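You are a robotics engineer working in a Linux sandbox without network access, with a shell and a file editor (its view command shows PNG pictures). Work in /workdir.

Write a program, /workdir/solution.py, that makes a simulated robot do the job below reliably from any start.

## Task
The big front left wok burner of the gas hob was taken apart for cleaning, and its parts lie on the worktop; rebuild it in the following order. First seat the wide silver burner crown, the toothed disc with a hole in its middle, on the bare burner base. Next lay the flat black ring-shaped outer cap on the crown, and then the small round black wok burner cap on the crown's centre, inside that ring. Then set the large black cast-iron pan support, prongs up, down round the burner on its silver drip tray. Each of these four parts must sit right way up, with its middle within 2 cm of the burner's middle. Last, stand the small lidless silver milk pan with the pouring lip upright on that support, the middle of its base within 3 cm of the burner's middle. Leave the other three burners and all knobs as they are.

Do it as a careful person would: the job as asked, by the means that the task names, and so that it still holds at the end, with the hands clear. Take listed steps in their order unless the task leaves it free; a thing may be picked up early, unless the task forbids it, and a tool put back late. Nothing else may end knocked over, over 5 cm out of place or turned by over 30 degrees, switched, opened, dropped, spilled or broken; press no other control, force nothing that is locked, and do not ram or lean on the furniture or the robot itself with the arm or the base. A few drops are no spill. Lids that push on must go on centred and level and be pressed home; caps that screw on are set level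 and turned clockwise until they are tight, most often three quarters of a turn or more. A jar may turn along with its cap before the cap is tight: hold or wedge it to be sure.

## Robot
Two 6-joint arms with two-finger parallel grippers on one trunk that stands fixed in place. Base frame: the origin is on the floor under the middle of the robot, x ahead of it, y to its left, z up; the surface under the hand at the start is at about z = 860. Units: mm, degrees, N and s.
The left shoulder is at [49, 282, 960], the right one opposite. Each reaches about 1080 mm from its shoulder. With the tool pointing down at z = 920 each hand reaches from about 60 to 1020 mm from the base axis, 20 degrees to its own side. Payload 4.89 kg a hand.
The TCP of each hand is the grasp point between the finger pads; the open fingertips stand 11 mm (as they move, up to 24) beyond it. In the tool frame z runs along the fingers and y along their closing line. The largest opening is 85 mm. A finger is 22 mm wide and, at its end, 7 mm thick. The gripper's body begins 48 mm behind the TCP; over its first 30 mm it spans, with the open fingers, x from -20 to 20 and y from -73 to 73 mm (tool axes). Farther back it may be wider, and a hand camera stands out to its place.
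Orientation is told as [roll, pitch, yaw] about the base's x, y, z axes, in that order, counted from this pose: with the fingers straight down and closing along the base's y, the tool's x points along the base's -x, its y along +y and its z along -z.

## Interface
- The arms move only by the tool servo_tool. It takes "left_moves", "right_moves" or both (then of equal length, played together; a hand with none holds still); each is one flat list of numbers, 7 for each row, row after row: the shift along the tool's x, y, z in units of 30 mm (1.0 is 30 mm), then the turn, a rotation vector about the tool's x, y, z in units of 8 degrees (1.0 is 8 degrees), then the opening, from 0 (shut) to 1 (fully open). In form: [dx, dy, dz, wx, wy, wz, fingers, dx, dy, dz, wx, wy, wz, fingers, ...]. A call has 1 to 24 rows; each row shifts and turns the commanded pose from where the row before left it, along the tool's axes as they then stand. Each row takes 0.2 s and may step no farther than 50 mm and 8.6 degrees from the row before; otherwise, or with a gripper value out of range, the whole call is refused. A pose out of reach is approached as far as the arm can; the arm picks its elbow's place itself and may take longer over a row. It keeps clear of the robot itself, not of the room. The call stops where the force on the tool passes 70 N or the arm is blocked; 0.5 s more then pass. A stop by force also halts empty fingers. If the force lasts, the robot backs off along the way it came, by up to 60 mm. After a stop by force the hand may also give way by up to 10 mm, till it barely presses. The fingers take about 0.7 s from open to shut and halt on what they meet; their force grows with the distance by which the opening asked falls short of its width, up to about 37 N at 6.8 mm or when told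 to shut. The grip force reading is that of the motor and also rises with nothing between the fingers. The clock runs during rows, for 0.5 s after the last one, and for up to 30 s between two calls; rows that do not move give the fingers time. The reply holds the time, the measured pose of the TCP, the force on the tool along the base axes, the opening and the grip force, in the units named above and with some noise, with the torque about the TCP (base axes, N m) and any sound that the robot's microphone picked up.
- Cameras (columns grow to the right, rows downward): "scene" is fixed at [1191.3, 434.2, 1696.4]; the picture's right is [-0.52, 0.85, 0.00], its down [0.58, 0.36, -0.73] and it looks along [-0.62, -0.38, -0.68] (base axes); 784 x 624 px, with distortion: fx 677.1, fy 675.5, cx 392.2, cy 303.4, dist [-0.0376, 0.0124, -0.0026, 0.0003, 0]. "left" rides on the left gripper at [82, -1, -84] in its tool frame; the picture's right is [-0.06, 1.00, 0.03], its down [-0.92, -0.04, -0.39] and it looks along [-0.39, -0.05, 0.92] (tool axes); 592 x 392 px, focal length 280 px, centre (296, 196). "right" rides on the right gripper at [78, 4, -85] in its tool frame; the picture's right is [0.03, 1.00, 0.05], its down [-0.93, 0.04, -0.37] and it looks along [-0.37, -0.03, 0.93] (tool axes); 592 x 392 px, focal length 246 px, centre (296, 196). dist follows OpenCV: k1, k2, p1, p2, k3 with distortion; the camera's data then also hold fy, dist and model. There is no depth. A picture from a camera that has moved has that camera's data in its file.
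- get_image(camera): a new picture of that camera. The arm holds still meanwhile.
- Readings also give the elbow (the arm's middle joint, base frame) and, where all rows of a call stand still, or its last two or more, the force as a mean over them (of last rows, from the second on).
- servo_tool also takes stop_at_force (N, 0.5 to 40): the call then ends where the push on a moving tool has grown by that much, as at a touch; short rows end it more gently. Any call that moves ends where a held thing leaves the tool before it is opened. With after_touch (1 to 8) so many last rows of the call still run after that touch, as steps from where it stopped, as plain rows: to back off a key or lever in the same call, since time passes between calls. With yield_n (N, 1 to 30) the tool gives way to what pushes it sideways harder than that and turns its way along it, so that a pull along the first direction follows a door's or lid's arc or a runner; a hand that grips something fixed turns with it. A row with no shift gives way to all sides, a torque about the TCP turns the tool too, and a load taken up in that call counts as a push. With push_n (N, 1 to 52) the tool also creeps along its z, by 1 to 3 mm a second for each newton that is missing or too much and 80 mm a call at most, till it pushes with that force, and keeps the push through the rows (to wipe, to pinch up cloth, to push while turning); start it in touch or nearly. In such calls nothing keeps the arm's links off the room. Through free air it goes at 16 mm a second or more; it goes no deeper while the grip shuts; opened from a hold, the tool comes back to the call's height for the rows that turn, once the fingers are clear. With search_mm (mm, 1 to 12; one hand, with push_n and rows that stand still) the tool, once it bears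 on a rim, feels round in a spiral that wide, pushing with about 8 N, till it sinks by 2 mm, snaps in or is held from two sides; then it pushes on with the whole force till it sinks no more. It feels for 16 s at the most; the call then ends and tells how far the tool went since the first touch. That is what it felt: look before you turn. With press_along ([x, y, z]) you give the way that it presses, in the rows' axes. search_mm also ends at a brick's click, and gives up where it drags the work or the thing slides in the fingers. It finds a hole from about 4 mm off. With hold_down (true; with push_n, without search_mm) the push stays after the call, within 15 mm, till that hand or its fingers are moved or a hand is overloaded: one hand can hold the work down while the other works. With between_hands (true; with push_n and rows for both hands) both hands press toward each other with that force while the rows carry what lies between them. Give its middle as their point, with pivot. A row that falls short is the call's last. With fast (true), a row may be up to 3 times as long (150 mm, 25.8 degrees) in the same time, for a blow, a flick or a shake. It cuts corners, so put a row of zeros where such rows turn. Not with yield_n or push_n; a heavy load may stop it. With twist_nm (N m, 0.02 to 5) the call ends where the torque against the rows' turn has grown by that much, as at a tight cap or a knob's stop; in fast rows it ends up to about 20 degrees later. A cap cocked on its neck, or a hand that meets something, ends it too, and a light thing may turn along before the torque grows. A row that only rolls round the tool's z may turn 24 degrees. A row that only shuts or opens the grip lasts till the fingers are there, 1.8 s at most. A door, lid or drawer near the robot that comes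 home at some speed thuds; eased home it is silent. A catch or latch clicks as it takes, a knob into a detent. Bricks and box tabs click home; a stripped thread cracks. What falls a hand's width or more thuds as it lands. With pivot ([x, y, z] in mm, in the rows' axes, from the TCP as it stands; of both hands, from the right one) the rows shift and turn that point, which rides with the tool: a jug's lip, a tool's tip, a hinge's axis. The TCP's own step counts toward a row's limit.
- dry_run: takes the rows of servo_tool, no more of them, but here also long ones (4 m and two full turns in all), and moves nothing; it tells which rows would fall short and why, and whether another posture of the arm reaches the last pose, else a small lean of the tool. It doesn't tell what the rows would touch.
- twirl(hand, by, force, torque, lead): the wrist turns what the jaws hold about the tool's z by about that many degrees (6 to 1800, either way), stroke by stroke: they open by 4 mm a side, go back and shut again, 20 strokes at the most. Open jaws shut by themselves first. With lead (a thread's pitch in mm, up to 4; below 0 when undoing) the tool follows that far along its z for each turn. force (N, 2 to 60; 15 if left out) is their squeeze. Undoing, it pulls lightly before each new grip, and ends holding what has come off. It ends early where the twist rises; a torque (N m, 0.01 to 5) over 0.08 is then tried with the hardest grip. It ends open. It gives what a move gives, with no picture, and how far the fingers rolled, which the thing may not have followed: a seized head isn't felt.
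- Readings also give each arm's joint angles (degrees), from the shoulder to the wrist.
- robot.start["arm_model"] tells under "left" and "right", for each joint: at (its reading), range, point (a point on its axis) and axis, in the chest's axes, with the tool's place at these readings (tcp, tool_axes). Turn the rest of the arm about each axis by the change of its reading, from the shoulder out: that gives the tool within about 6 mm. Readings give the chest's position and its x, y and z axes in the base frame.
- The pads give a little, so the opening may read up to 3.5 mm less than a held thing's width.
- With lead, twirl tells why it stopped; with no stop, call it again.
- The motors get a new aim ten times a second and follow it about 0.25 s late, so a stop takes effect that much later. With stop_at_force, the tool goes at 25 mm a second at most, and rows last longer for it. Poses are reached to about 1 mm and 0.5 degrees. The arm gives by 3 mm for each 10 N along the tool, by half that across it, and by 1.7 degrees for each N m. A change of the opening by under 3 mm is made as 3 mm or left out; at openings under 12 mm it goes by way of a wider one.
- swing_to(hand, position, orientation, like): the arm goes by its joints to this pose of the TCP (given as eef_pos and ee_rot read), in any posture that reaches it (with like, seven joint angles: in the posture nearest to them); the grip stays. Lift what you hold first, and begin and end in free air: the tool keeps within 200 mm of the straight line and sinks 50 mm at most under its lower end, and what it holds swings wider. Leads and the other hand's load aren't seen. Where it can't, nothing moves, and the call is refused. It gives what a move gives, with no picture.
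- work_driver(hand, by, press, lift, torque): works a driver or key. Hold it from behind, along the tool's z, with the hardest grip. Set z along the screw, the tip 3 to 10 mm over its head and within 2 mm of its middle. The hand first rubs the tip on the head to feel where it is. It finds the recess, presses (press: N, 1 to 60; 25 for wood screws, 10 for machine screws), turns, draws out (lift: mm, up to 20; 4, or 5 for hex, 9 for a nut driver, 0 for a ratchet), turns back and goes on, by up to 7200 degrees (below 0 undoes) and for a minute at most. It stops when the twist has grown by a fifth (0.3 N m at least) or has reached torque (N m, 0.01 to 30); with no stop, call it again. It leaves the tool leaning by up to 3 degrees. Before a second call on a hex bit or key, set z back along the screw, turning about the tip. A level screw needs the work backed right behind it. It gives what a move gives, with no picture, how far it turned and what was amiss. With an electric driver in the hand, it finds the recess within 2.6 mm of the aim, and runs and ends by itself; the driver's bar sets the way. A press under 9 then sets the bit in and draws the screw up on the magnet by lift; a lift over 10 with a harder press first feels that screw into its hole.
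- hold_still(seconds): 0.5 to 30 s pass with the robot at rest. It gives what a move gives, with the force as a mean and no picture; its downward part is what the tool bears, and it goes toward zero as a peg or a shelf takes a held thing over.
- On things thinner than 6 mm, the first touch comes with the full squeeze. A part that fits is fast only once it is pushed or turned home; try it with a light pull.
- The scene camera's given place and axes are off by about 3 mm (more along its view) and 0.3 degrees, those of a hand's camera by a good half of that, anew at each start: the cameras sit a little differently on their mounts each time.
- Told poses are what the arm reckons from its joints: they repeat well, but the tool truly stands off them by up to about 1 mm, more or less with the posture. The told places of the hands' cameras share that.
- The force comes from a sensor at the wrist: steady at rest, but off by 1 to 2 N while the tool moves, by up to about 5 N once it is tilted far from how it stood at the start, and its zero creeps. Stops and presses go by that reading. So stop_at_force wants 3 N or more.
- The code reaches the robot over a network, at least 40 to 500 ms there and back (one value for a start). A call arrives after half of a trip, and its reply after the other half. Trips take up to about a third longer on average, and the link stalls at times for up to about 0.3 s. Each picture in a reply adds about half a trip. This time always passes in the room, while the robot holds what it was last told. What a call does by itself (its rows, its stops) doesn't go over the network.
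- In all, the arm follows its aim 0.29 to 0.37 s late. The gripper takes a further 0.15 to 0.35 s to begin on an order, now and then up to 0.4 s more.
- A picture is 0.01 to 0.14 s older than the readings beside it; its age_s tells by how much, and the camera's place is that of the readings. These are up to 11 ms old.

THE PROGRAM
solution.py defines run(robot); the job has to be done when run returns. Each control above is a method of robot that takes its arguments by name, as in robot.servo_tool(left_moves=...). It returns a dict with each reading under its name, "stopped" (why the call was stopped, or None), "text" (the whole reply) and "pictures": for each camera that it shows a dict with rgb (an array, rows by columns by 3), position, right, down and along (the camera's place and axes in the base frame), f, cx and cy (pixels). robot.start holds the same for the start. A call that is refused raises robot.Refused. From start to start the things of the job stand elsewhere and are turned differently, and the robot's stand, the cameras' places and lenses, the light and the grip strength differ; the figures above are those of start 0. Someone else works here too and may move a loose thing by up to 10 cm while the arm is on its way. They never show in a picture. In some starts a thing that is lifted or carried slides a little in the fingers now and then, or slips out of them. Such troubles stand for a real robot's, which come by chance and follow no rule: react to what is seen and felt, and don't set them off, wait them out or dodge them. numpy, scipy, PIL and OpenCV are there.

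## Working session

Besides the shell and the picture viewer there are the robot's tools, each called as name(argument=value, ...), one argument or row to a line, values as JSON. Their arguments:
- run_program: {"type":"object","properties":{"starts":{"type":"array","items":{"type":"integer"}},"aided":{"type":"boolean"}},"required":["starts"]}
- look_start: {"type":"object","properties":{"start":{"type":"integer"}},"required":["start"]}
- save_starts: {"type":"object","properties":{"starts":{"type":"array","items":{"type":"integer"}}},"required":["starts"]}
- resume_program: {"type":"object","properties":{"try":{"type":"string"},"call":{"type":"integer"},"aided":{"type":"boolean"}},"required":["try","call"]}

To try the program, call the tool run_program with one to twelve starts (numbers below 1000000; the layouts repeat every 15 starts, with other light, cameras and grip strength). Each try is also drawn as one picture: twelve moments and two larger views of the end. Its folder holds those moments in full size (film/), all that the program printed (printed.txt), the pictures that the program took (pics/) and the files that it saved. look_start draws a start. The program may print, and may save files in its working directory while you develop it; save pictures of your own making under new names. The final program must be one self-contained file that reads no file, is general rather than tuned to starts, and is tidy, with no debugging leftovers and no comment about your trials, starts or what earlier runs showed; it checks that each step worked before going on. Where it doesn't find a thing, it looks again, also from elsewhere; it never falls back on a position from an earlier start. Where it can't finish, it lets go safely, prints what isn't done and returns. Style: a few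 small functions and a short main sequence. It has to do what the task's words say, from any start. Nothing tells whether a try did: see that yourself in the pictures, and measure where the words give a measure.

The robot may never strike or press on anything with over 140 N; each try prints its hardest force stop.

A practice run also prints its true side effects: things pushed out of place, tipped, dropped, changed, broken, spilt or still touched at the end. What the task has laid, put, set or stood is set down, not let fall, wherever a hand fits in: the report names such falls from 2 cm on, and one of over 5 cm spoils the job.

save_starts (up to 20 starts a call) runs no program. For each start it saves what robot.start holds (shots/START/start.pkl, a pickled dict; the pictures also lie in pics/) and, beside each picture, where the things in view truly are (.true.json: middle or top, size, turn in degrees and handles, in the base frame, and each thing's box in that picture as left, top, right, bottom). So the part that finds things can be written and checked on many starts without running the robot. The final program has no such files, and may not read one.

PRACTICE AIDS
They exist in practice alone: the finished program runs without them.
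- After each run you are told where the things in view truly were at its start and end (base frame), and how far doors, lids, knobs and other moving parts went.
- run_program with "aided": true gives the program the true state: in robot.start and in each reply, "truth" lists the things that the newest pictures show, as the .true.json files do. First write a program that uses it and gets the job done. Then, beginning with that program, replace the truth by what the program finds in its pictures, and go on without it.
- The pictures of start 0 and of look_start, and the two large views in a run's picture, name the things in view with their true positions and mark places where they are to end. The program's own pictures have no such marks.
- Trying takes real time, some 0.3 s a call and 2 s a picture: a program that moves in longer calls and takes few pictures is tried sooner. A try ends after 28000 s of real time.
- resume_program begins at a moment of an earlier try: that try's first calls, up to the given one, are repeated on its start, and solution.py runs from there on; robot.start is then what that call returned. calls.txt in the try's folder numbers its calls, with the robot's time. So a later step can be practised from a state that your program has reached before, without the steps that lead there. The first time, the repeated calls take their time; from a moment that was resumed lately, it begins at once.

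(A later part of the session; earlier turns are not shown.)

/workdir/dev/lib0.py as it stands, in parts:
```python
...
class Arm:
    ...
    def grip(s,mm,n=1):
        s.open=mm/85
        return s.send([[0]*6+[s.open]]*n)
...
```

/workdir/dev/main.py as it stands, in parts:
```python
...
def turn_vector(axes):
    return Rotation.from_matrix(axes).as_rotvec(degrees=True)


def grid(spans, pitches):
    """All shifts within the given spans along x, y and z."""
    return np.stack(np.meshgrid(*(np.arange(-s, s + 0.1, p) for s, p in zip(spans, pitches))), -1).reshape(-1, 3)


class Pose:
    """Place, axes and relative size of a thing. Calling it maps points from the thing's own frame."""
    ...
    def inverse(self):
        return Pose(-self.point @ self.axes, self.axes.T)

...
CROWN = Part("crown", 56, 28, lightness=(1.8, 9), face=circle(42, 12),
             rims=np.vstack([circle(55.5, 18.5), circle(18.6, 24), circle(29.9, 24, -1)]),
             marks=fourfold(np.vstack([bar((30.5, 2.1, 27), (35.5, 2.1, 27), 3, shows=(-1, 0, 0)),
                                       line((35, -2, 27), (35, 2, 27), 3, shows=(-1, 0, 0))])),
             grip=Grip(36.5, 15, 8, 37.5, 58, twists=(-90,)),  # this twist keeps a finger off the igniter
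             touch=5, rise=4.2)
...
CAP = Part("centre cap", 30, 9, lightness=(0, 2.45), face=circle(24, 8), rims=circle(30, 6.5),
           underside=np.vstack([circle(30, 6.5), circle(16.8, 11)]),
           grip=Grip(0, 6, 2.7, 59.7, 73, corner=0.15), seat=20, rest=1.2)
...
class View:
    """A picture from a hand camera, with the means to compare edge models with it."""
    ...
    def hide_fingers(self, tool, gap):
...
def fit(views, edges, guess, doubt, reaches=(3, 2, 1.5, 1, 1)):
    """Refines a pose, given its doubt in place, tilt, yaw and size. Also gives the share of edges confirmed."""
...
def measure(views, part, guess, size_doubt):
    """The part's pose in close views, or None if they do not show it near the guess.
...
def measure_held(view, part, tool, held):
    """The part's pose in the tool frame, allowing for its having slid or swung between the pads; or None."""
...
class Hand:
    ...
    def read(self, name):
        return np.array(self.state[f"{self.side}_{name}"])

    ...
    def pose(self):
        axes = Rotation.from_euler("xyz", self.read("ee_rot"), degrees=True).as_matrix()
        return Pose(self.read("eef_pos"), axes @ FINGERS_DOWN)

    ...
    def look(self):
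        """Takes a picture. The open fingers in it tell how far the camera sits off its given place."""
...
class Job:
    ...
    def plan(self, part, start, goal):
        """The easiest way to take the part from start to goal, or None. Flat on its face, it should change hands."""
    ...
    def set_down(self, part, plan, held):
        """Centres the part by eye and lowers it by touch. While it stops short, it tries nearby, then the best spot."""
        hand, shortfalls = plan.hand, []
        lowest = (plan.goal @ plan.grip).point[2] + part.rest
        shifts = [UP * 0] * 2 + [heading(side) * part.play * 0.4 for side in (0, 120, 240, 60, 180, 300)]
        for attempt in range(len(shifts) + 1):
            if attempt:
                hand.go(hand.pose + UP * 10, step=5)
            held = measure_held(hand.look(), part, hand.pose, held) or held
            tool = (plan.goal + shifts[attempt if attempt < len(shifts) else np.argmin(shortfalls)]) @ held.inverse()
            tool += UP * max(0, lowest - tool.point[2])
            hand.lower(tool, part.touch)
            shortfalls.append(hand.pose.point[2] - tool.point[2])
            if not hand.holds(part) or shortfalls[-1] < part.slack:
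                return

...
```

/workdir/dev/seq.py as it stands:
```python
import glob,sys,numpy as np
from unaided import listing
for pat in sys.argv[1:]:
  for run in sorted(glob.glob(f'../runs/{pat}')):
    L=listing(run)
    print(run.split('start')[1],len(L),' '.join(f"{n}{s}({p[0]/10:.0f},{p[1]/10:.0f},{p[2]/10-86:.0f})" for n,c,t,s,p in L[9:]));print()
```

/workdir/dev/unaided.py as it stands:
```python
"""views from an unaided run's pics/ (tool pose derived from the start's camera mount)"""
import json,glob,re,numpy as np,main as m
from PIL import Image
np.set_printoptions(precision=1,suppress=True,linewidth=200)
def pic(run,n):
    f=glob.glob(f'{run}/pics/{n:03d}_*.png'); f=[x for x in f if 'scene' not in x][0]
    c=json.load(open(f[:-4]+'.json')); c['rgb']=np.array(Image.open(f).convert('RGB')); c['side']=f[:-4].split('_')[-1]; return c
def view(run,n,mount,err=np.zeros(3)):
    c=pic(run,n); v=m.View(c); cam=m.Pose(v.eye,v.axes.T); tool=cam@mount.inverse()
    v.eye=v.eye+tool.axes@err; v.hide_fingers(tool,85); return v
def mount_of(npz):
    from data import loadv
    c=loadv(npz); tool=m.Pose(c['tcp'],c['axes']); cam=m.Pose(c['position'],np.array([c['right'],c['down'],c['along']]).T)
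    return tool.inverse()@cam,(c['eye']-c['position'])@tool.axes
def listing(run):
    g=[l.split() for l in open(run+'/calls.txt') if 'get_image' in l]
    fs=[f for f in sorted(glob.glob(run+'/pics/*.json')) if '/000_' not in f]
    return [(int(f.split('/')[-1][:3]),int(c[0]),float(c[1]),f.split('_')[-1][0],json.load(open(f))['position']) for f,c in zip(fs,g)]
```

```bash
cd /workdir && cp dev/main.py solution.py && cd dev && cat > t25.py <<'E'
import pickle,glob,numpy as np,main as m
from unaided import *
def load(run):
    run=glob.glob(f'../runs/{run}')[0]; st=pickle.load(open(f"../shots/{run.split('start')[1]}/start.pkl",'rb'))
    class R: start=st
    h=m.Job(R).hands[0]; c=st['pictures']['left']
    mount=h.pose.inverse()@m.Pose(c['position'],np.array([c['right'],c['down'],c['along']]).T)
    best=(0,None)
    for n,_,_,s,_ in listing(run)[:11]:
        if s!='l': continue
        v=m.View(pic(run,n)); tool=m.Pose(v.eye,v.axes.T)@mount.inverse()
        for sh in m.grid((3,3,6),(6,6,6)):
            seen,share=m.fit([v],m.FINGERS,tool@m.Pose(sh),(4,0,0,0),(12,8,5,3,2,1.5))
            if share>best[0]: best=share,(tool.point-seen.point)@tool.axes
    def V(n,gap=85):
        v=m.View(pic(run,n)); tool=m.Pose(v.eye,v.axes.T)@mount.inverse()
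        u,_,w=np.linalg.svd(tool.axes); tool.axes=u@w
        v.eye=v.eye+tool.axes@best[1]; v.hide_fingers(tool,gap); return v,tool
    return V,best
if __name__=='__main__':
    V,b=load('049_start45003'); print(b)
    p=m.measure([V(99)[0],V(101)[0]],m.CAP,m.Pose([439,66,856]),2); print(p.point,p.size)
    v,tool=V(110,59.5); held0=m.measure_held(v,m.CAP,tool,m.CAP.grip.tool(90,0,p.size).inverse()@m.Pose(size=p.size))
    print('grasp',held0.point)
    held=held0
    for n in (118,123,129,135,140,146,151,157):
        v,tool=V(n,59.5); held=m.measure_held(v,m.CAP,tool,held); one=m.measure_held(v,m.CAP,tool,held0)
        print(n,'tool',tool.point,'lean %.1f'%(180-tool.tilt),'cap if unmoved',(tool@held0).point,'| chain',held.point-held0.point,m.turn_vector(held.axes@held0.axes.T),'| fresh',one.point-held0.point,m.turn_vector(one.axes@held0.axes.T))
    for a,b_ in ((94,96),(171,173),(227,229),(251,253)):
        vs=[V(a)[0],V(b_)[0]]; r=m.measure(vs,m.RING,m.Pose([854,287,944]),0); c=m.measure(vs,m.CAP,m.Pose([854,287,946],size=p.size),0)
        print(a,'ring',r.point,'cap',c and (c.point,round(c.tilt,1)))
    c=m.measure([V(58)[0],V(60)[0]],m.CROWN,m.Pose([853,287,927]),0); print('crown',c.point)
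    for a,b_ in ((94,96),(171,173)):
        print(a,m.fit([V(a)[0],V(b_)[0]],m.CROWN.edges,c,(2,0.5,3,0))[0].point)
E
python t25.py
```

```text
(np.float32(0.8686247), array([ 1.1, -0.9, -0. ]))
[439.8  66.4 855.7] 1.0014422822135596
grasp [ 0.4  0.2 21.3]
118 tool [856.1 287.5 993.2] lean 0.1 cap if unmoved [855.7 287.7 971.9] | chain [-0.6  0.1  2.6] [-0.2  0.2 -0. ] | fresh [-0.6  0.1  2.6] [-0.2  0.2 -0. ]
123 tool [855.7 287.1 984.8] lean 0.6 cap if unmoved [855.3 287.1 963.6] | chain [-0.5  0.   2.5] [ 0.2  0.2 -0. ] | fresh [-0.6  0.   2.6] [0.2 0.1 0. ]
129 tool [856.2 287.7 984.6] lean 0.7 cap if unmoved [855.7 287.6 963.4] | chain [-0.4  0.   2.4] [ 0.3  0.3 -0. ] | fresh [-0.5  0.   2.5] [ 0.2  0.2 -0. ]
135 tool [857.3 288.1 984.4] lean 0.5 cap if unmoved [857.  288.2 963.1] | chain [ 0.4  0.9 -0.2] [-2.2 -1.1  0. ] | fresh [-0.   1.3 -0.5] [-4.6 -2.7 -0. ]
140 tool [857.1 288.9 985.7] lean 3.2 cap if unmoved [855.6 288.7 964.5] | chain [ 0.5  0.1 -4.4] [-0.6 -7.  -0.2] | fresh [-0.4  0.   2.4] [ 0.2  0.3 -0. ]
146 tool [858.1 285.8 985.4] lean 4.8 cap if unmoved [856.  285.6 964.3] | chain [ 0.   0.1 -3. ] [-0.7 -6.5 -0.2] | fresh [-0.4  0.   2.3] [ 0.3  0.3 -0. ]
151 tool [859.2 288.5 986.7] lean 5.9 cap if unmoved [856.7 288.3 965.5] | chain [-0.1  0.1 -2.5] [-0.6 -6.1 -0.2] | fresh [-0.7 -0.   2.7] [ 0.2 -0.   0. ]
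157 tool [858.1 288.  985.2] lean 10.9 cap if unmoved [853.7 288.2 964.4] | chain [-0.8 -0.   2.8] [ 0.5 -0.1 -0.3] | fresh [-0.6 -0.   2.6] [0.3 0.  0. ]
94 ring [855.6 288.  942.6] cap None
171 ring [855.2 288.2 943.1] cap None
227 ring [855.4 288.2 942.5] cap (array([855.1, 287.2, 945.1]), np.float64(5.7))
251 ring [855.5 288.2 942.9] cap (array([854.7, 287.8, 946. ]), np.float64(2.2))
crown [855.  288.  926.1]
94 [855.  287.9 925.9]
171 [854.7 287.9 926.4]
```

```bash
cd /workdir/dev && python - <<'E'
s=open('main.py').read()
for a,b in [("        hand, shortfalls = plan.hand, []\n","        hand, seen, shortfalls = plan.hand, held, []\n"),
            ("            held = measure_held(hand.look(), part, hand.pose, held) or held\n","            seen = measure_held(hand.look(), part, hand.pose, held) or seen\n"),
            ("else np.argmin(shortfalls)]) @ held.inverse()","else np.argmin(shortfalls)]) @ seen.inverse()")]:
    if b in s: continue
    assert s.count(a)==1,a
    s=s.replace(a,b)
open('main.py','w').write(s)
E
diff main_v12.py main.py; cp main.py main_v13.py; cp main.py ../solution.py; cd .. && python -c "import solution" && awk 'length>120' solution.py | wc -l
```

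```text
707c707
<         hand, shortfalls = plan.hand, []
---
>         hand, seen, shortfalls = plan.hand, held, []
713,714c713,714
<             held = measure_held(hand.look(), part, hand.pose, held) or held
<             tool = (plan.goal + shifts[attempt if attempt < len(shifts) else np.argmin(shortfalls)]) @ held.inverse()
---
>             seen = measure_held(hand.look(), part, hand.pose, held) or seen
>             tool = (plan.goal + shifts[attempt if attempt < len(shifts) else np.argmin(shortfalls)]) @ seen.inverse()
0
```

run_program(
  starts=[60000,60001,60002,60003,60004,60005,60006,60007],
)

```text
start 60000: the program ran to its end; ended at 941 s after 479 calls; force stops 0; side effects: none; picture: runs/053_start60000/film.png
truly, at the start (base frame, mm): wok burner crown middle [454.0, 104.0, 874.0], turned 91.0 degrees; wok burner base top [876.0, 67.0, 930.0], turned -96.0 degrees; ring-shaped outer burner cap middle [581.0, -158.0, 862.0], turned 73.0 degrees; wok burner head top [454.0, 104.0, 880.0], turned 91.0 degrees; wok burner cap middle [418.0, -177.0, 864.0], turned 114.0 degrees; large pan support middle [540.0, 337.0, 888.0], turned -118.0 degrees; wok burner drip tray top [876.0, 67.0, 918.0], turned -96.0 degrees; milk pan middle [462.0, -460.0, 909.0], turned -84.0 degrees; wok burner top [540.0, 337.0, 915.0], turned -117.0 degrees; back right burner knob middle [756.0, -206.0, 939.0], turned to 0.0 degrees (shut 0.0, open 180.0); small burner knob middle [750.0, -267.0, 939.0], turned to 0.0 degrees (shut 0.0, open 180.0); back right burner knob top middle [756.0, -206.0, 926.0], slid to -0.0 (shut 0.0, open 3.0); small burner knob top middle [750.0, -267.0, 926.0], slid to -0.0 (shut 0.0, open 3.0); back left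 burner knob middle [763.0, -146.0, 939.0], turned to 0.0 degrees (shut 0.0, open 180.0); back left burner knob top middle [763.0, -146.0, 926.0], slid to -0.0 (shut 0.0, open 3.0); wok burner knob middle [769.0, -85.0, 939.0], turned to 0.0 degrees (shut 0.0, open 180.0)
truly, at the end (base frame, mm): wok burner crown middle [872.0, 61.0, 947.0], turned 175.0 degrees; wok burner base top [876.0, 67.0, 930.0], turned -96.0 degrees; ring-shaped outer burner cap middle [872.0, 62.0, 953.0], turned 150.0 degrees; wok burner head top [872.0, 60.0, 953.0], turned 175.0 degrees; wok burner cap middle [418.0, -177.0, 864.0], turned 114.0 degrees; large pan support middle [540.0, 337.0, 888.0], turned -118.0 degrees; wok burner drip tray top [876.0, 67.0, 918.0], turned -96.0 degrees; milk pan middle [462.0, -460.0, 909.0], turned -84.0 degrees; wok burner top [540.0, 337.0, 915.0], turned -117.0 degrees; sponge middle [534.0, 657.0, 876.0]; measuring jug middle [386.0, -892.0, 932.0], turned -154.0 degrees
truly, parts that move: back right burner knob turns from 0 (shut) to 180 (open) degrees: 0 at the start, 0 to 0 on the way, 0 at the end; small burner knob turns from 0 (shut) to 180 (open) degrees: 0 at the start, 0 to 0 on the way, 0 at the end; back right burner knob top slides from 0 (shut) to 3 (open) mm: -0 at the start, -0 to -0 on the way, -0 at the end; small burner knob top slides from 0 (shut) to 3 (open) mm: -0 at the start, -0 to -0 on the way, -0 at the end; back left burner knob turns from 0 (shut) to 180 (open) degrees: 0 at the start, 0 to 0 on the way, 0 at the end; back left burner knob top slides from 0 (shut) to 3 (open) mm: -0 at the start, -0 to -0 on the way, -0 at the end; wok burner knob turns from 0 (shut) to 180 (open) degrees: 0 at the start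, 0 to 0 on the way, 0 at the end; wok burner knob top slides from 0 (shut) to 3 (open) mm: -0 at the start, -0 to -0 on the way, -0 at the end
Stopped: the ring cap could not be seated. Not in place: ring cap, centre cap, pan support, milk pan

start 60001: the program ran to its end; ended at 321 s after 173 calls; force stops 0; side effects: none; picture: runs/053_start60001/film.png
truly, at the start (base frame, mm): wok burner crown middle [517.0, 194.0, 877.0], turned -91.0 degrees; wok burner base top [877.0, 282.0, 933.0], turned -84.0 degrees; ring-shaped outer burner cap middle [492.0, -33.0, 865.0], turned 78.0 degrees; wok burner head top [517.0, 194.0, 882.0], turned -91.0 degrees; wok burner cap middle [522.0, -175.0, 867.0], turned -102.0 degrees; large pan support middle [482.0, 418.0, 890.0], turned -152.0 degrees; wok burner drip tray top [877.0, 282.0, 921.0], turned -84.0 degrees; milk pan middle [667.0, -387.0, 912.0], turned -79.0 degrees; wok burner top [482.0, 418.0, 918.0], turned -151.0 degrees; battery drawer middle [790.0, 286.0, 879.0], slid to 0.0 (shut 0.0, open 82.0); battery middle [771.0, 457.0, 893.0], turned -99.0 degrees; wok burner knob middle [804.0, 112.0, 941.0], turned to 0.0 degrees (shut 0.0, open 180.0); back right burner knob middle [816.0, -10.0, 941.0], turned to 0.0 degrees (shut 0.0, open 180.0); small burner knob middle [822.0, -70.0, 941.0], turned to 0.0 degrees (shut 0.0, open 180.0); wok burner knob top middle [804.0, 112.0, 929.0], slid to -0.0 (shut 0.0, open 3.0); back left burner knob middle [810.0, 51.0, 941.0], turned to 0.0 degrees (shut 0.0, open 180.0)
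truly, at the end (base frame, mm): wok burner crown middle [875.0, 283.0, 947.0], turned -81.0 degrees; wok burner base top [877.0, 282.0, 933.0], turned -84.0 degrees; ring-shaped outer burner cap middle [876.0, 282.0, 952.0], turned 92.0 degrees; wok burner head top [875.0, 283.0, 952.0], turned -81.0 degrees; large pan support middle [877.0, 283.0, 948.0], turned -165.0 degrees; milk pan middle [836.0, 220.0, 1025.0], turned -120.0 degrees; wok burner top [877.0, 283.0, 976.0], turned -164.0 degrees; measuring jug middle [575.0, -631.0, 935.0], turned -126.0 degrees; sponge middle [410.0, 760.0, 879.0]
truly, parts that move: battery drawer slides from 0 (shut) to 82 (open) mm: 0 at the start, 0 to 0 on the way, 0 at the end; wok burner knob turns from 0 (shut) to 180 (open) degrees: 0 at the start, 0 to 0 on the way, 0 at the end; back right burner knob turns from 0 (shut) to 180 (open) degrees: 0 at the start, 0 to 0 on the way, 0 at the end; small burner knob turns from 0 (shut) to 180 (open) degrees: 0 at the start, 0 to 0 on the way, 0 at the end; wok burner knob top slides from 0 (shut) to 3 (open) mm: -0 at the start, -0 to -0 on the way, -0 at the end; back left burner knob turns from 0 (shut) to 180 (open) degrees: 0 at the start, 0 to 0 on the way, 0 at the end; back right burner knob top slides from 0 (shut) to 3 (open) mm: -0 at the start, -0 to -0 on the way, -0 at the end; small burner knob top slides from 0 (shut) to 3 (open) mm: -0 at the start, -0 to -0 on the way, -0 at the end

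start 60002: the program ran to its end; ended at 362 s after 168 calls; force stops 0; side effects: none; picture: runs/053_start60002/film.png
truly, at the start (base frame, mm): wok burner crown middle [623.0, 165.0, 867.0], turned 161.0 degrees; wok burner base top [881.0, 134.0, 923.0], turned -90.0 degrees; ring-shaped outer burner cap middle [522.0, -94.0, 855.0], turned 91.0 degrees; wok burner head top [623.0, 165.0, 872.0], turned 161.0 degrees; wok burner cap middle [641.0, -218.0, 857.0], turned -85.0 degrees; large pan support middle [494.0, 380.0, 880.0], turned -178.0 degrees; wok burner drip tray top [881.0, 134.0, 911.0], turned -90.0 degrees; milk pan middle [601.0, -557.0, 902.0], turned -98.0 degrees; wok burner top [494.0, 380.0, 908.0], turned -177.0 degrees; battery middle [799.0, 410.0, 883.0], turned -40.0 degrees; battery middle [844.0, 332.0, 883.0], turned -74.0 degrees; small burner knob middle [793.0, -212.0, 932.0], turned to 0.0 degrees (shut 0.0, open 180.0); battery drawer middle [794.0, 145.0, 869.0], slid to 0.0 (shut 0.0, open 82.0); back right burner knob middle [793.0, -151.0, 932.0], turned to 0.0 degrees (shut 0.0, open 180.0); small burner knob top middle [793.0, -212.0, 919.0], slid to -0.0 (shut 0.0, open 3.0); back right burner knob top middle [793.0, -151.0, 919.0], slid to -0.0 (shut 0.0, open 3.0)
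truly, at the end (base frame, mm): wok burner crown middle [881.0, 133.0, 937.0], turned -146.0 degrees; wok burner base top [881.0, 134.0, 923.0], turned -90.0 degrees; ring-shaped outer burner cap middle [882.0, 132.0, 942.0], turned -168.0 degrees; wok burner head top [881.0, 133.0, 942.0], turned -146.0 degrees; large pan support middle [881.0, 134.0, 938.0], turned -155.0 degrees; wok burner drip tray top [881.0, 134.0, 911.0], turned -90.0 degrees; milk pan middle [865.0, 60.0, 1015.0], turned -99.0 degrees; wok burner top [881.0, 134.0, 966.0], turned -154.0 degrees; sponge middle [505.0, 670.0, 869.0]; measuring jug middle [471.0, -805.0, 925.0], turned -128.0 degrees
truly, parts that move: small burner knob turns from 0 (shut) to 180 (open) degrees: 0 at the start, 0 to 0 on the way, 0 at the end; battery drawer slides from 0 (shut) to 82 (open) mm: 0 at the start, 0 to 0 on the way, 0 at the end; back right burner knob turns from 0 (shut) to 180 (open) degrees: 0 at the start, 0 to 0 on the way, 0 at the end; small burner knob top slides from 0 (shut) to 3 (open) mm: -0 at the start, -0 to -0 on the way, -0 at the end; back right burner knob top slides from 0 (shut) to 3 (open) mm: -0 at the start, -0 to -0 on the way, -0 at the end; back left burner knob turns from 0 (shut) to 180 (open) degrees: 0 at the start, 0 to 0 on the way, 0 at the end; back left burner knob top slides from 0 (shut) to 3 (open) mm: -0 at the start, -0 to -0 on the way, -0 at the end; wok burner knob turns from 0 (shut) to 180 (open) degrees: 0 at the start, 0 to 0 on the way, 0 at the end

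start 60003: the program ran to its end; ended at 417 s after 225 calls; force stops 0; side effects: none; picture: runs/053_start60003/film.png
truly, at the start (base frame, mm): wok burner crown middle [591.0, 361.0, 871.0], turned -157.0 degrees; wok burner base top [853.0, 287.0, 927.0], turned -83.0 degrees; ring-shaped outer burner cap middle [621.0, 49.0, 859.0], turned -152.0 degrees; wok burner head top [591.0, 361.0, 877.0], turned -157.0 degrees; wok burner cap middle [439.0, 66.0, 861.0], turned 54.0 degrees; large pan support middle [512.0, 537.0, 885.0], turned 99.0 degrees; wok burner drip tray top [853.0, 287.0, 915.0], turned -83.0 degrees; milk pan middle [565.0, -426.0, 906.0], turned -70.0 degrees; wok burner top [512.0, 537.0, 912.0], turned 100.0 degrees; battery middle [734.0, 469.0, 888.0], turned -112.0 degrees; battery drawer middle [766.0, 289.0, 873.0], slid to 0.0 (shut 0.0, open 82.0)
truly, at the end (base frame, mm): wok burner crown middle [852.0, 288.0, 941.0], turned -141.0 degrees; wok burner base top [853.0, 287.0, 927.0], turned -83.0 degrees; ring-shaped outer burner cap middle [852.0, 287.0, 946.0], turned -122.0 degrees; wok burner head top [852.0, 288.0, 947.0], turned -141.0 degrees; large pan support middle [853.0, 287.0, 943.0], turned 45.0 degrees; milk pan middle [811.0, 225.0, 1020.0], turned -120.0 degrees; wok burner top [853.0, 287.0, 970.0], turned 46.0 degrees; measuring jug middle [620.0, -738.0, 929.0], turned -60.0 degrees; sponge middle [410.0, 793.0, 873.0]
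truly, parts that move: battery drawer slides from 0 (shut) to 82 (open) mm: 0 at the start, 0 to 0 on the way, 0 at the end; small burner knob turns from 0 (shut) to 180 (open) degrees: 0 at the start, 0 to 0 on the way, 0 at the end; small burner knob top slides from 0 (shut) to 3 (open) mm: -0 at the start, -0 to -0 on the way, -0 at the end; back right burner knob turns from 0 (shut) to 180 (open) degrees: 0 at the start, 0 to 0 on the way, 0 at the end; back right burner knob top slides from 0 (shut) to 3 (open) mm: -0 at the start, -0 to -0 on the way, -0 at the end; back left burner knob turns from 0 (shut) to 180 (open) degrees: 0 at the start, 0 to 0 on the way, 0 at the end; back left burner knob top slides from 0 (shut) to 3 (open) mm: -0 at the start, -0 to -0 on the way, -0 at the end; wok burner knob turns from 0 (shut) to 180 (open) degrees: 0 at the start, 0 to 0 on the way, 0 at the end

start 60004: the program ran to its end; ended at 312 s after 171 calls; force stops 0; side effects: none; picture: runs/053_start60004/film.png
truly, at the start (base frame, mm): wok burner crown middle [517.0, 190.0, 876.0], turned -84.0 degrees; wok burner base top [855.0, 219.0, 931.0], turned -88.0 degrees; ring-shaped outer burner cap middle [573.0, 10.0, 864.0], turned 128.0 degrees; wok burner head top [517.0, 190.0, 881.0], turned -84.0 degrees; wok burner cap middle [439.0, -218.0, 866.0], turned 66.0 degrees; large pan support middle [563.0, 377.0, 889.0], turned -178.0 degrees; wok burner drip tray top [855.0, 219.0, 919.0], turned -88.0 degrees; milk pan middle [498.0, -467.0, 911.0], turned -71.0 degrees; wok burner top [563.0, 377.0, 917.0], turned -177.0 degrees; battery middle [777.0, 394.0, 892.0], turned -74.0 degrees; battery middle [733.0, 526.0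, 892.0], turned -22.0 degrees; battery drawer middle [768.0, 229.0, 878.0], slid to 0.0 (shut 0.0, open 82.0); small burner knob middle [774.0, -129.0, 940.0], turned to 0.0 degrees (shut 0.0, open 180.0); back right burner knob middle [772.0, -68.0, 940.0], turned to 0.0 degrees (shut 0.0, open 180.0); small burner knob top middle [774.0, -129.0, 927.0], slid to -0.0 (shut 0.0, open 3.0); back right burner knob top middle [772.0, -68.0, 927.0], slid to -0.0 (shut 0.0, open 3.0)
truly, at the end (base frame, mm): wok burner base top [855.0, 219.0, 931.0], turned -88.0 degrees; ring-shaped outer burner cap middle [854.0, 217.0, 951.0], turned -177.0 degrees; wok burner head top [855.0, 218.0, 951.0], turned -117.0 degrees; large pan support middle [857.0, 219.0, 947.0], turned 155.0 degrees; milk pan middle [841.0, 145.0, 1024.0], turned -100.0 degrees; wok burner top [857.0, 219.0, 975.0], turned 156.0 degrees; measuring jug middle [508.0, -715.0, 934.0], turned -126.0 degrees; sponge middle [502.0, 758.0, 878.0]
truly, parts that move: battery drawer slides from 0 (shut) to 82 (open) mm: 0 at the start, 0 to 0 on the way, 0 at the end; small burner knob turns from 0 (shut) to 180 (open) degrees: 0 at the start, 0 to 0 on the way, 0 at the end; back right burner knob turns from 0 (shut) to 180 (open) degrees: 0 at the start, 0 to 0 on the way, 0 at the end; small burner knob top slides from 0 (shut) to 3 (open) mm: -0 at the start, -0 to -0 on the way, -0 at the end; back right burner knob top slides from 0 (shut) to 3 (open) mm: -0 at the start, -0 to -0 on the way, -0 at the end; back left burner knob turns from 0 (shut) to 180 (open) degrees: 0 at the start, 0 to 0 on the way, 0 at the end; back left burner knob top slides from 0 (shut) to 3 (open) mm: -0 at the start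, -0 to -0 on the way, -0 at the end; wok burner knob turns from 0 (shut) to 180 (open) degrees: 0 at the start, 0 to 0 on the way, 0 at the end

start 60005: the program ran to its end; ended at 396 s after 205 calls; force stops 0; side effects: none; picture: runs/053_start60005/film.png
truly, at the start (base frame, mm): wok burner crown middle [541.0, 110.0, 882.0], turned -30.0 degrees; wok burner base top [877.0, 96.0, 937.0], turned -93.0 degrees; ring-shaped outer burner cap middle [565.0, -89.0, 869.0], turned 75.0 degrees; wok burner head top [541.0, 110.0, 887.0], turned -30.0 degrees; wok burner cap middle [592.0, -283.0, 872.0], turned -67.0 degrees; large pan support middle [537.0, 311.0, 895.0], turned 2.0 degrees; wok burner drip tray top [877.0, 96.0, 925.0], turned -93.0 degrees; milk pan middle [457.0, -500.0, 917.0], turned -111.0 degrees; wok burner top [537.0, 311.0, 923.0], turned 3.0 degrees; small burner knob middle [770.0, -244.0, 946.0], turned to 0.0 degrees (shut 0.0, open 180.0); small burner knob top middle [770.0, -244.0, 933.0], slid to -0.0 (shut 0.0, open 3.0); back right burner knob middle [773.0, -183.0, 946.0], turned to 0.0 degrees (shut 0.0, open 180.0); back right burner knob top middle [773.0, -183.0, 933.0], slid to -0.0 (shut 0.0, open 3.0); back left burner knob middle [776.0, -122.0, 946.0], turned to 0.0 degrees (shut 0.0, open 180.0); back left burner knob top middle [776.0, -122.0, 933.0], slid to -0.0 (shut 0.0, open 3.0); wok burner knob middle [779.0, -61.0, 946.0], turned to 0.0 degrees (shut 0.0, open 180.0)
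truly, at the end (base frame, mm): wok burner crown middle [877.0, 96.0, 952.0], turned 58.0 degrees; ring-shaped outer burner cap middle [878.0, 97.0, 957.0], turned 50.0 degrees; wok burner head top [877.0, 96.0, 957.0], turned 58.0 degrees; large pan support middle [877.0, 96.0, 953.0], turned -36.0 degrees; milk pan middle [861.0, 23.0, 1030.0], turned -100.0 degrees; wok burner top [877.0, 96.0, 981.0], turned -35.0 degrees; sponge middle [495.0, 621.0, 884.0]; measuring jug middle [455.0, -801.0, 940.0], turned -127.0 degrees
truly, parts that move: small burner knob turns from 0 (shut) to 180 (open) degrees: 0 at the start, 0 to 0 on the way, 0 at the end; small burner knob top slides from 0 (shut) to 3 (open) mm: -0 at the start, -0 to -0 on the way, -0 at the end; back right burner knob turns from 0 (shut) to 180 (open) degrees: 0 at the start, 0 to 0 on the way, 0 at the end; back right burner knob top slides from 0 (shut) to 3 (open) mm: -0 at the start, -0 to -0 on the way, -0 at the end; back left burner knob turns from 0 (shut) to 180 (open) degrees: 0 at the start, 0 to 0 on the way, 0 at the end; back left burner knob top slides from 0 (shut) to 3 (open) mm: -0 at the start, -0 to -0 on the way, -0 at the end; wok burner knob turns from 0 (shut) to 180 (open) degrees: 0 at the start, 0 to 0 on the way, 0 at the end; wok burner knob top slides from 0 (shut) to 3 (open) mm: -0 at the start, -0 to -0 on the way, -0 at the end

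start 60006: the program ran to its end; ended at 523 s after 287 calls; force stops 0; side effects: none; picture: runs/053_start60006/film.png
truly, at the start (base frame, mm): wok burner crown middle [511.0, 187.0, 878.0], turned -76.0 degrees; wok burner base top [882.0, 271.0, 934.0], turned -85.0 degrees; ring-shaped outer burner cap middle [518.0, -19.0, 866.0], turned 172.0 degrees; wok burner head top [511.0, 187.0, 883.0], turned -76.0 degrees; wok burner cap middle [500.0, -150.0, 868.0], turned -53.0 degrees; large pan support middle [492.0, 485.0, 891.0], turned 90.0 degrees; wok burner drip tray top [882.0, 271.0, 922.0], turned -85.0 degrees; milk pan middle [658.0, -273.0, 913.0], turned -83.0 degrees; wok burner top [492.0, 485.0, 919.0], turned 91.0 degrees; battery middle [745.0, 520.0, 894.0], turned -106.0 degrees; battery middle [822.0, 530.0, 894.0], turned -127.0 degrees; small burner knob middle [821.0, -80.0, 943.0], turned to 0.0 degrees (shut 0.0, open 180.0); back right burner knob middle [816.0, -20.0, 943.0], turned to 0.0 degrees (shut 0.0, open 180.0); small burner knob top middle [821.0, -80.0, 930.0], slid to -0.0 (shut 0.0, open 3.0); back right burner knob top middle [816.0, -20.0, 930.0], slid to -0.0 (shut 0.0, open 3.0); sponge middle [470.0, 797.0, 880.0]
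truly, at the end (base frame, mm): wok burner crown middle [883.0, 272.0, 948.0], turned -69.0 degrees; wok burner base top [883.0, 271.0, 934.0], turned -85.0 degrees; ring-shaped outer burner cap middle [883.0, 273.0, 953.0], turned -178.0 degrees; wok burner head top [883.0, 272.0, 953.0], turned -69.0 degrees; large pan support middle [885.0, 272.0, 949.0], turned 113.0 degrees; milk pan middle [875.0, 346.0, 1026.0], turned 99.0 degrees; wok burner top [885.0, 272.0, 977.0], turned 114.0 degrees; measuring jug middle [590.0, -764.0, 936.0], turned -27.0 degrees; sponge middle [470.0, 797.0, 880.0]
truly, parts that move: small burner knob turns from 0 (shut) to 180 (open) degrees: 0 at the start, 0 to 0 on the way, 0 at the end; back right burner knob turns from 0 (shut) to 180 (open) degrees: 0 at the start, 0 to 0 on the way, 0 at the end; small burner knob top slides from 0 (shut) to 3 (open) mm: -0 at the start, -0 to -0 on the way, -0 at the end; back right burner knob top slides from 0 (shut) to 3 (open) mm: -0 at the start, -0 to -0 on the way, -0 at the end; back left burner knob turns from 0 (shut) to 180 (open) degrees: 0 at the start, 0 to 0 on the way, 0 at the end; back left burner knob top slides from 0 (shut) to 3 (open) mm: -0 at the start, -0 to -0 on the way, -0 at the end; battery drawer slides from 0 (shut) to 82 (open) mm: 0 at the start, 0 to 0 on the way, 0 at the end; wok burner knob turns from 0 (shut) to 180 (open) degrees: 0 at the start, 0 to 0 on the way, 0 at the end

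start 60007: the program ran to its end; ended at 529 s after 268 calls; force stops 0; side effects: none; picture: runs/053_start60007/film.png
truly, at the start (base frame, mm): wok burner crown middle [480.0, 138.0, 870.0], turned 126.0 degrees; wok burner base top [867.0, 243.0, 926.0], turned -85.0 degrees; ring-shaped outer burner cap middle [495.0, -23.0, 858.0], turned -68.0 degrees; wok burner head top [480.0, 138.0, 875.0], turned 126.0 degrees; wok burner cap middle [553.0, -149.0, 860.0], turned 149.0 degrees; large pan support middle [559.0, 404.0, 884.0], turned 164.0 degrees; wok burner drip tray top [867.0, 243.0, 914.0], turned -85.0 degrees; milk pan middle [654.0, -437.0, 905.0], turned -70.0 degrees; wok burner top [559.0, 404.0, 911.0], turned 165.0 degrees; small burner knob middle [806.0, -108.0, 935.0], turned to 0.0 degrees (shut 0.0, open 180.0); small burner knob top middle [806.0, -108.0, 922.0], slid to -0.0 (shut 0.0, open 3.0); back right burner knob middle [801.0, -47.0, 935.0], turned to 0.0 degrees (shut 0.0, open 180.0); battery middle [765.0, 428.0, 886.0], turned -128.0 degrees; back right burner knob top middle [801.0, -47.0, 922.0], slid to -0.0 (shut 0.0, open 3.0); back left burner knob middle [796.0, 13.0, 935.0], turned to 0.0 degrees (shut 0.0, open 180.0); battery middle [765.0, 517.0, 886.0], turned -102.0 degrees
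truly, at the end (base frame, mm): wok burner crown middle [867.0, 242.0, 940.0], turned 143.0 degrees; wok burner base top [867.0, 243.0, 926.0], turned -85.0 degrees; ring-shaped outer burner cap middle [867.0, 242.0, 945.0], turned -28.0 degrees; wok burner head top [867.0, 242.0, 945.0], turned 143.0 degrees; large pan support middle [866.0, 243.0, 941.0], turned 145.0 degrees; milk pan middle [838.0, 176.0, 1018.0], turned -110.0 degrees; wok burner top [866.0, 243.0, 969.0], turned 146.0 degrees; sponge middle [497.0, 678.0, 872.0]; measuring jug middle [591.0, -749.0, 928.0], turned -119.0 degrees
truly, parts that move: small burner knob turns from 0 (shut) to 180 (open) degrees: 0 at the start, 0 to 0 on the way, 0 at the end; small burner knob top slides from 0 (shut) to 3 (open) mm: -0 at the start, -0 to -0 on the way, -0 at the end; back right burner knob turns from 0 (shut) to 180 (open) degrees: 0 at the start, 0 to 0 on the way, 0 at the end; back right burner knob top slides from 0 (shut) to 3 (open) mm: -0 at the start, -0 to -0 on the way, -0 at the end; back left burner knob turns from 0 (shut) to 180 (open) degrees: 0 at the start, 0 to 0 on the way, 0 at the end; back left burner knob top slides from 0 (shut) to 3 (open) mm: -0 at the start, -0 to -0 on the way, -0 at the end; battery drawer slides from 0 (shut) to 82 (open) mm: 0 at the start, 0 to 0 on the way, 0 at the end; wok burner knob turns from 0 (shut) to 180 (open) degrees: 0 at the start, 0 to 0 on the way, 0 at the end
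```

```bash
cd /workdir/dev; python seq.py '053_start60000' '053_start60003' '053_start60005' '053_start60006' '053_start60007'
```

```text
60000 120 28l(39,16,24) 30l(39,5,24) 34l(40,17,19) 44l(39,16,24) 47l(39,5,24) 51r(42,-46,44) 54r(42,-16,44) 56r(66,-15,43) 60l(42,46,44) 63l(71,34,44) 65l(67,12,42) 68l(42,15,44) 71l(43,9,24) 73l(43,-1,24) 76l(78,14,28) 78l(76,4,28) 82l(43,11,19) 88l(43,11,12) 96l(80,1,23) 105l(80,12,23) 108l(79,5,23) 112r(52,-10,24) 114r(52,-21,24) 119l(53,-8,18) 126l(53,-7,11) 133l(79,3,22) 140l(81,12,23) 142l(80,5,23) 145l(80,15,27) 151l(82,14,19) 155l(81,16,20) 164l(81,12,23) 167l(80,5,23) 170l(77,6,27) 179l(81,12,23) 181l(80,5,23) 184l(78,11,27) 193l(80,11,23) 195l(79,5,23) 199l(80,14,26) 207l(80,11,23) 210l(79,5,23) 213l(76,6,26) 222l(81,11,23) 224l(80,4,23) 227l(81,13,28) 236l(80,11,23) 238l(79,5,23) 241l(79,-4,23) 250l(81,11,23) 252l(80,5,23) 256l(79,-0,26) 264l(80,11,23) 266l(80,5,23) 270l(78,10,27) 278l(80,11,23) 280l(80,5,23) 284l(90,18,23) 292l(81,11,23) 294l(80,4,23) 298l(85,17,26) 306l(81,11,23) 308l(80,5,23) 311l(78,10,27) 320l(80,11,23) 322l(79,5,23) 325l(77,0,24) 334l(80,11,23) 336l(80,4,23) 339l(77,5,27) 348l(80,11,23) 350l(80,5,23) 353l(80,14,27) 361l(80,11,23) 363l(79,5,23) 368r(83,-5,22) 377l(80,11,23) 379l(79,5,23) 383l(76,6,26) 391l(80,11,23) 393l(79,5,23) 396l(81,13,28) 405l(80,11,23) 407l(79,5,23) 410l(79,0,27) 418l(81,11,23) 421l(79,5,23) 424l(77,10,27) 432l(80,11,23) 434l(80,5,23) 437l(84,17,26) 446l(80,11,23) 448l(80,5,23) 451l(90,18,23) 459l(80,11,23) 461l(79,4,23) 465l(78,10,27) 473l(80,11,23) 475l(79,5,23) 478l(77,0,25) 486l(80,11,23) 489l(80,5,23) 492l(77,5,27) 500l(80,11,23) 502l(79,5,23) 505l(80,14,27) 514l(80,11,23) 516l(79,4,23) 520r(83,-5,22) 529l(80,11,23) 531l(80,4,23)

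60003 63 28l(53,42,24) 30l(53,31,24) 34l(52,42,18) 40l(52,42,11) 48l(77,32,22) 58l(81,32,24) 60l(81,24,24) 63l(56,10,24) 65l(56,-1,24) 69l(52,5,18) 77l(53,5,10) 84l(77,24,22) 94l(81,32,24) 97l(81,25,24) 99l(38,12,23) 101l(38,1,24) 105l(37,11,18) 114l(38,12,24) 117l(38,1,24) 120r(42,-47,44) 123r(42,-17,43) 125r(68,-14,43) 128l(42,46,44) 131l(71,34,43) 133l(67,12,42) 135l(42,15,43) 139r(42,6,23) 141r(42,-6,23) 145l(81,32,24) 147l(81,25,24) 151l(41,4,18) 156l(40,4,10) 163l(77,29,22) 172l(81,32,24) 174l(81,25,24) 178l(77,29,27) 183l(77,29,19) 188l(77,29,22) 196l(81,32,24) 199l(81,25,24) 201l(44,61,30) 203l(44,47,30) 206l(40,52,21) 212l(40,52,14) 219l(77,36,26) 227l(76,35,35) 229l(76,22,35) 233r(48,-29,28) 235r(48,-41,28) 238r(58,-44,25) 244r(58,-44,17) 251r(80,20,32) 261l(76,35,38) 263l(75,23,38)

60005 58 28l(48,16,24) 30l(48,5,24) 34l(50,19,19) 44l(48,16,24) 47l(48,5,24) 51r(42,-47,45) 53r(42,-17,45) 56r(66,-15,44) 60l(42,46,45) 62l(72,34,44) 65l(68,12,43) 67l(42,15,44) 70l(42,13,24) 72l(42,2,24) 75l(79,16,28) 77l(78,6,28) 81l(42,15,19) 87l(42,15,12) 95l(81,5,23) 104l(81,14,23) 107l(80,7,23) 111r(50,-3,24) 113r(50,-14,25) 118l(47,-7,19) 125l(47,-7,11) 132l(80,15,23) 141l(82,14,23) 143l(81,7,24) 147r(53,-23,25) 149r(53,-34,25) 154l(53,-23,18) 159l(53,-23,10) 166l(80,6,22) 175l(82,14,24) 177l(80,7,23) 179l(46,38,30) 182l(47,24,30) 185l(42,30,22) 190l(42,30,15) 197l(78,16,27) 206l(77,18,35) 208l(74,5,34) 212r(42,-37,28) 214r(42,-50,28) 217r(46,-52,26) 223r(46,-52,18) 229r(86,1,33) 239l(76,18,37) 241l(73,6,37)

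60006 88 27l(45,24,24) 29l(46,13,24) 33l(44,23,19) 38l(46,24,24) 40l(45,13,24) 44r(42,-47,44) 46r(42,-17,44) 49r(66,-15,43) 53l(42,45,44) 55l(72,34,44) 58l(68,12,42) 60l(42,15,44) 63l(42,19,24) 65l(42,8,24) 68l(81,32,29) 70l(81,22,29) 74l(41,19,19) 80l(41,18,12) 88l(81,30,23) 97l(83,31,24) 100l(83,23,24) 104r(45,4,24) 106r(46,-7,24) 111l(43,-3,18) 118l(43,-3,11) 127r(45,4,24) 130r(45,-7,24) 132r(42,-47,44) 134r(42,-17,44) 137r(66,-15,43) 140l(42,46,44) 142l(72,34,44) 145l(68,12,42) 147l(42,15,44) 149l(48,8,24) 151l(48,-4,24) 154l(83,31,24) 156l(83,23,24) 159l(45,2,19) 166l(45,2,11) 173l(79,25,22) 182l(84,30,24) 184l(83,23,24) 187r(43,-9,24) 190r(44,-21,24) 194l(44,-10,18) 200l(44,-10,11) 206l(81,29,22) 215l(84,30,24) 217l(83,23,24) 220l(42,55,30) 222l(42,41,30) 225l(39,48,22) 230l(39,48,15) 237l(79,22,27) 246l(78,34,35) 248l(77,20,35) 251r(58,-13,28) 253r(58,-26,28) 257r(66,-29,26) 262r(66,-29,18) 273l(78,34,38) 275l(76,21,38) 278r(42,-47,44) 281r(42,-17,44) 283r(66,-15,43) 286l(42,46,44) 288l(72,34,44) 290l(68,12,42) 292l(42,15,44) 294l(53,19,28) 296l(53,6,28) 299l(78,34,35) 301l(77,20,35) 304l(59,4,25) 309l(59,4,18) 317l(87,37,33) 325l(78,34,38) 327l(76,21,38)

60007 78 28l(43,20,23) 30l(43,9,23) 34l(42,20,18) 41l(42,20,11) 49l(79,29,22) 59l(83,29,23) 61l(82,21,23) 65r(44,4,23) 68r(44,-7,23) 73l(46,6,18) 81l(46,6,10) 88l(79,28,22) 98l(83,28,23) 100l(82,22,23) 104r(49,-9,23) 106r(50,-20,23) 111l(50,-9,17) 117l(50,-9,10) 127r(49,-9,23) 129r(49,-20,23) 131r(42,-46,43) 134r(42,-16,43) 136r(68,-14,43) 139l(43,47,43) 142l(72,35,43) 144l(70,12,42) 146l(43,16,43) 148l(56,10,23) 151l(56,-1,23) 153l(83,28,23) 155l(83,21,23) 159l(55,8,17) 164l(55,8,10) 171l(79,23,21) 180l(83,28,23) 182l(83,22,23) 184l(49,48,29) 187l(49,34,29) 190l(46,44,21) 196l(46,44,14) 202l(78,31,26) 211l(78,32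,35) 213l(77,19,34) 217r(56,-30,27) 219r(56,-42,27) 222r(67,-45,24) 228r(67,-45,17) 235r(56,-30,27) 237r(56,-42,27) 240r(42,-46,43) 242r(42,-16,43) 244r(68,-14,43) 247l(43,46,43) 249l(72,35,43) 251l(69,12,42) 254l(43,16,44) 257r(56,-23,27) 259r(56,-35,27) 262l(78,32,34) 264l(77,19,35) 269r(66,-38,24) 274r(66,-38,17) 281r(56,-23,27) 283r(56,-36,27) 286r(66,-38,25) 291r(66,-38,17) 298r(84,16,32) 308l(78,32,38) 310l(76,20,37)
```

save_starts(
  starts=[60000,60003,60005,60006,60007],
)

```text
shots/60000: start.pkl, pics/000_scene.true.json, pics/000_right.true.json, pics/000_left.true.json
shots/60003: start.pkl, pics/000_scene.true.json, pics/000_right.true.json, pics/000_left.true.json
shots/60005: start.pkl, pics/000_scene.true.json, pics/000_right.true.json, pics/000_left.true.json
shots/60006: start.pkl, pics/000_scene.true.json, pics/000_right.true.json, pics/000_left.true.json
shots/60007: start.pkl, pics/000_scene.true.json, pics/000_right.true.json, pics/000_left.true.json
```

```bash
cd /workdir/dev && cat > tiles.py <<'E'
import numpy as np,cv2,glob
from unaided import listing,pic
def sheet(run,ns,name,cols=4,size=(444,294)):
    run=glob.glob('../runs/'+run)[0]; t=[]
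    for n in ns:
        im=pic(run,n)['rgb'][:,:,::-1].copy()
        im=np.clip(255*(im/255.)**0.6,0,255).astype(np.uint8)
        im=cv2.resize(im,size)
        cv2.putText(im,str(n),(5,20),0,0.7,(0,255,255),2); t.append(im)
    while len(t)%cols: t.append(t[0]*0)
    cv2.imwrite(name,np.vstack([np.hstack(t[i:i+cols]) for i in range(0,len(t),cols)]))
E
python -c "
from tiles import *
sheet('053_start60000',[105,126,133,140,142,151,155,164,167,170,179,181],'/tmp/a.png')"
```

```text
(no output)
```

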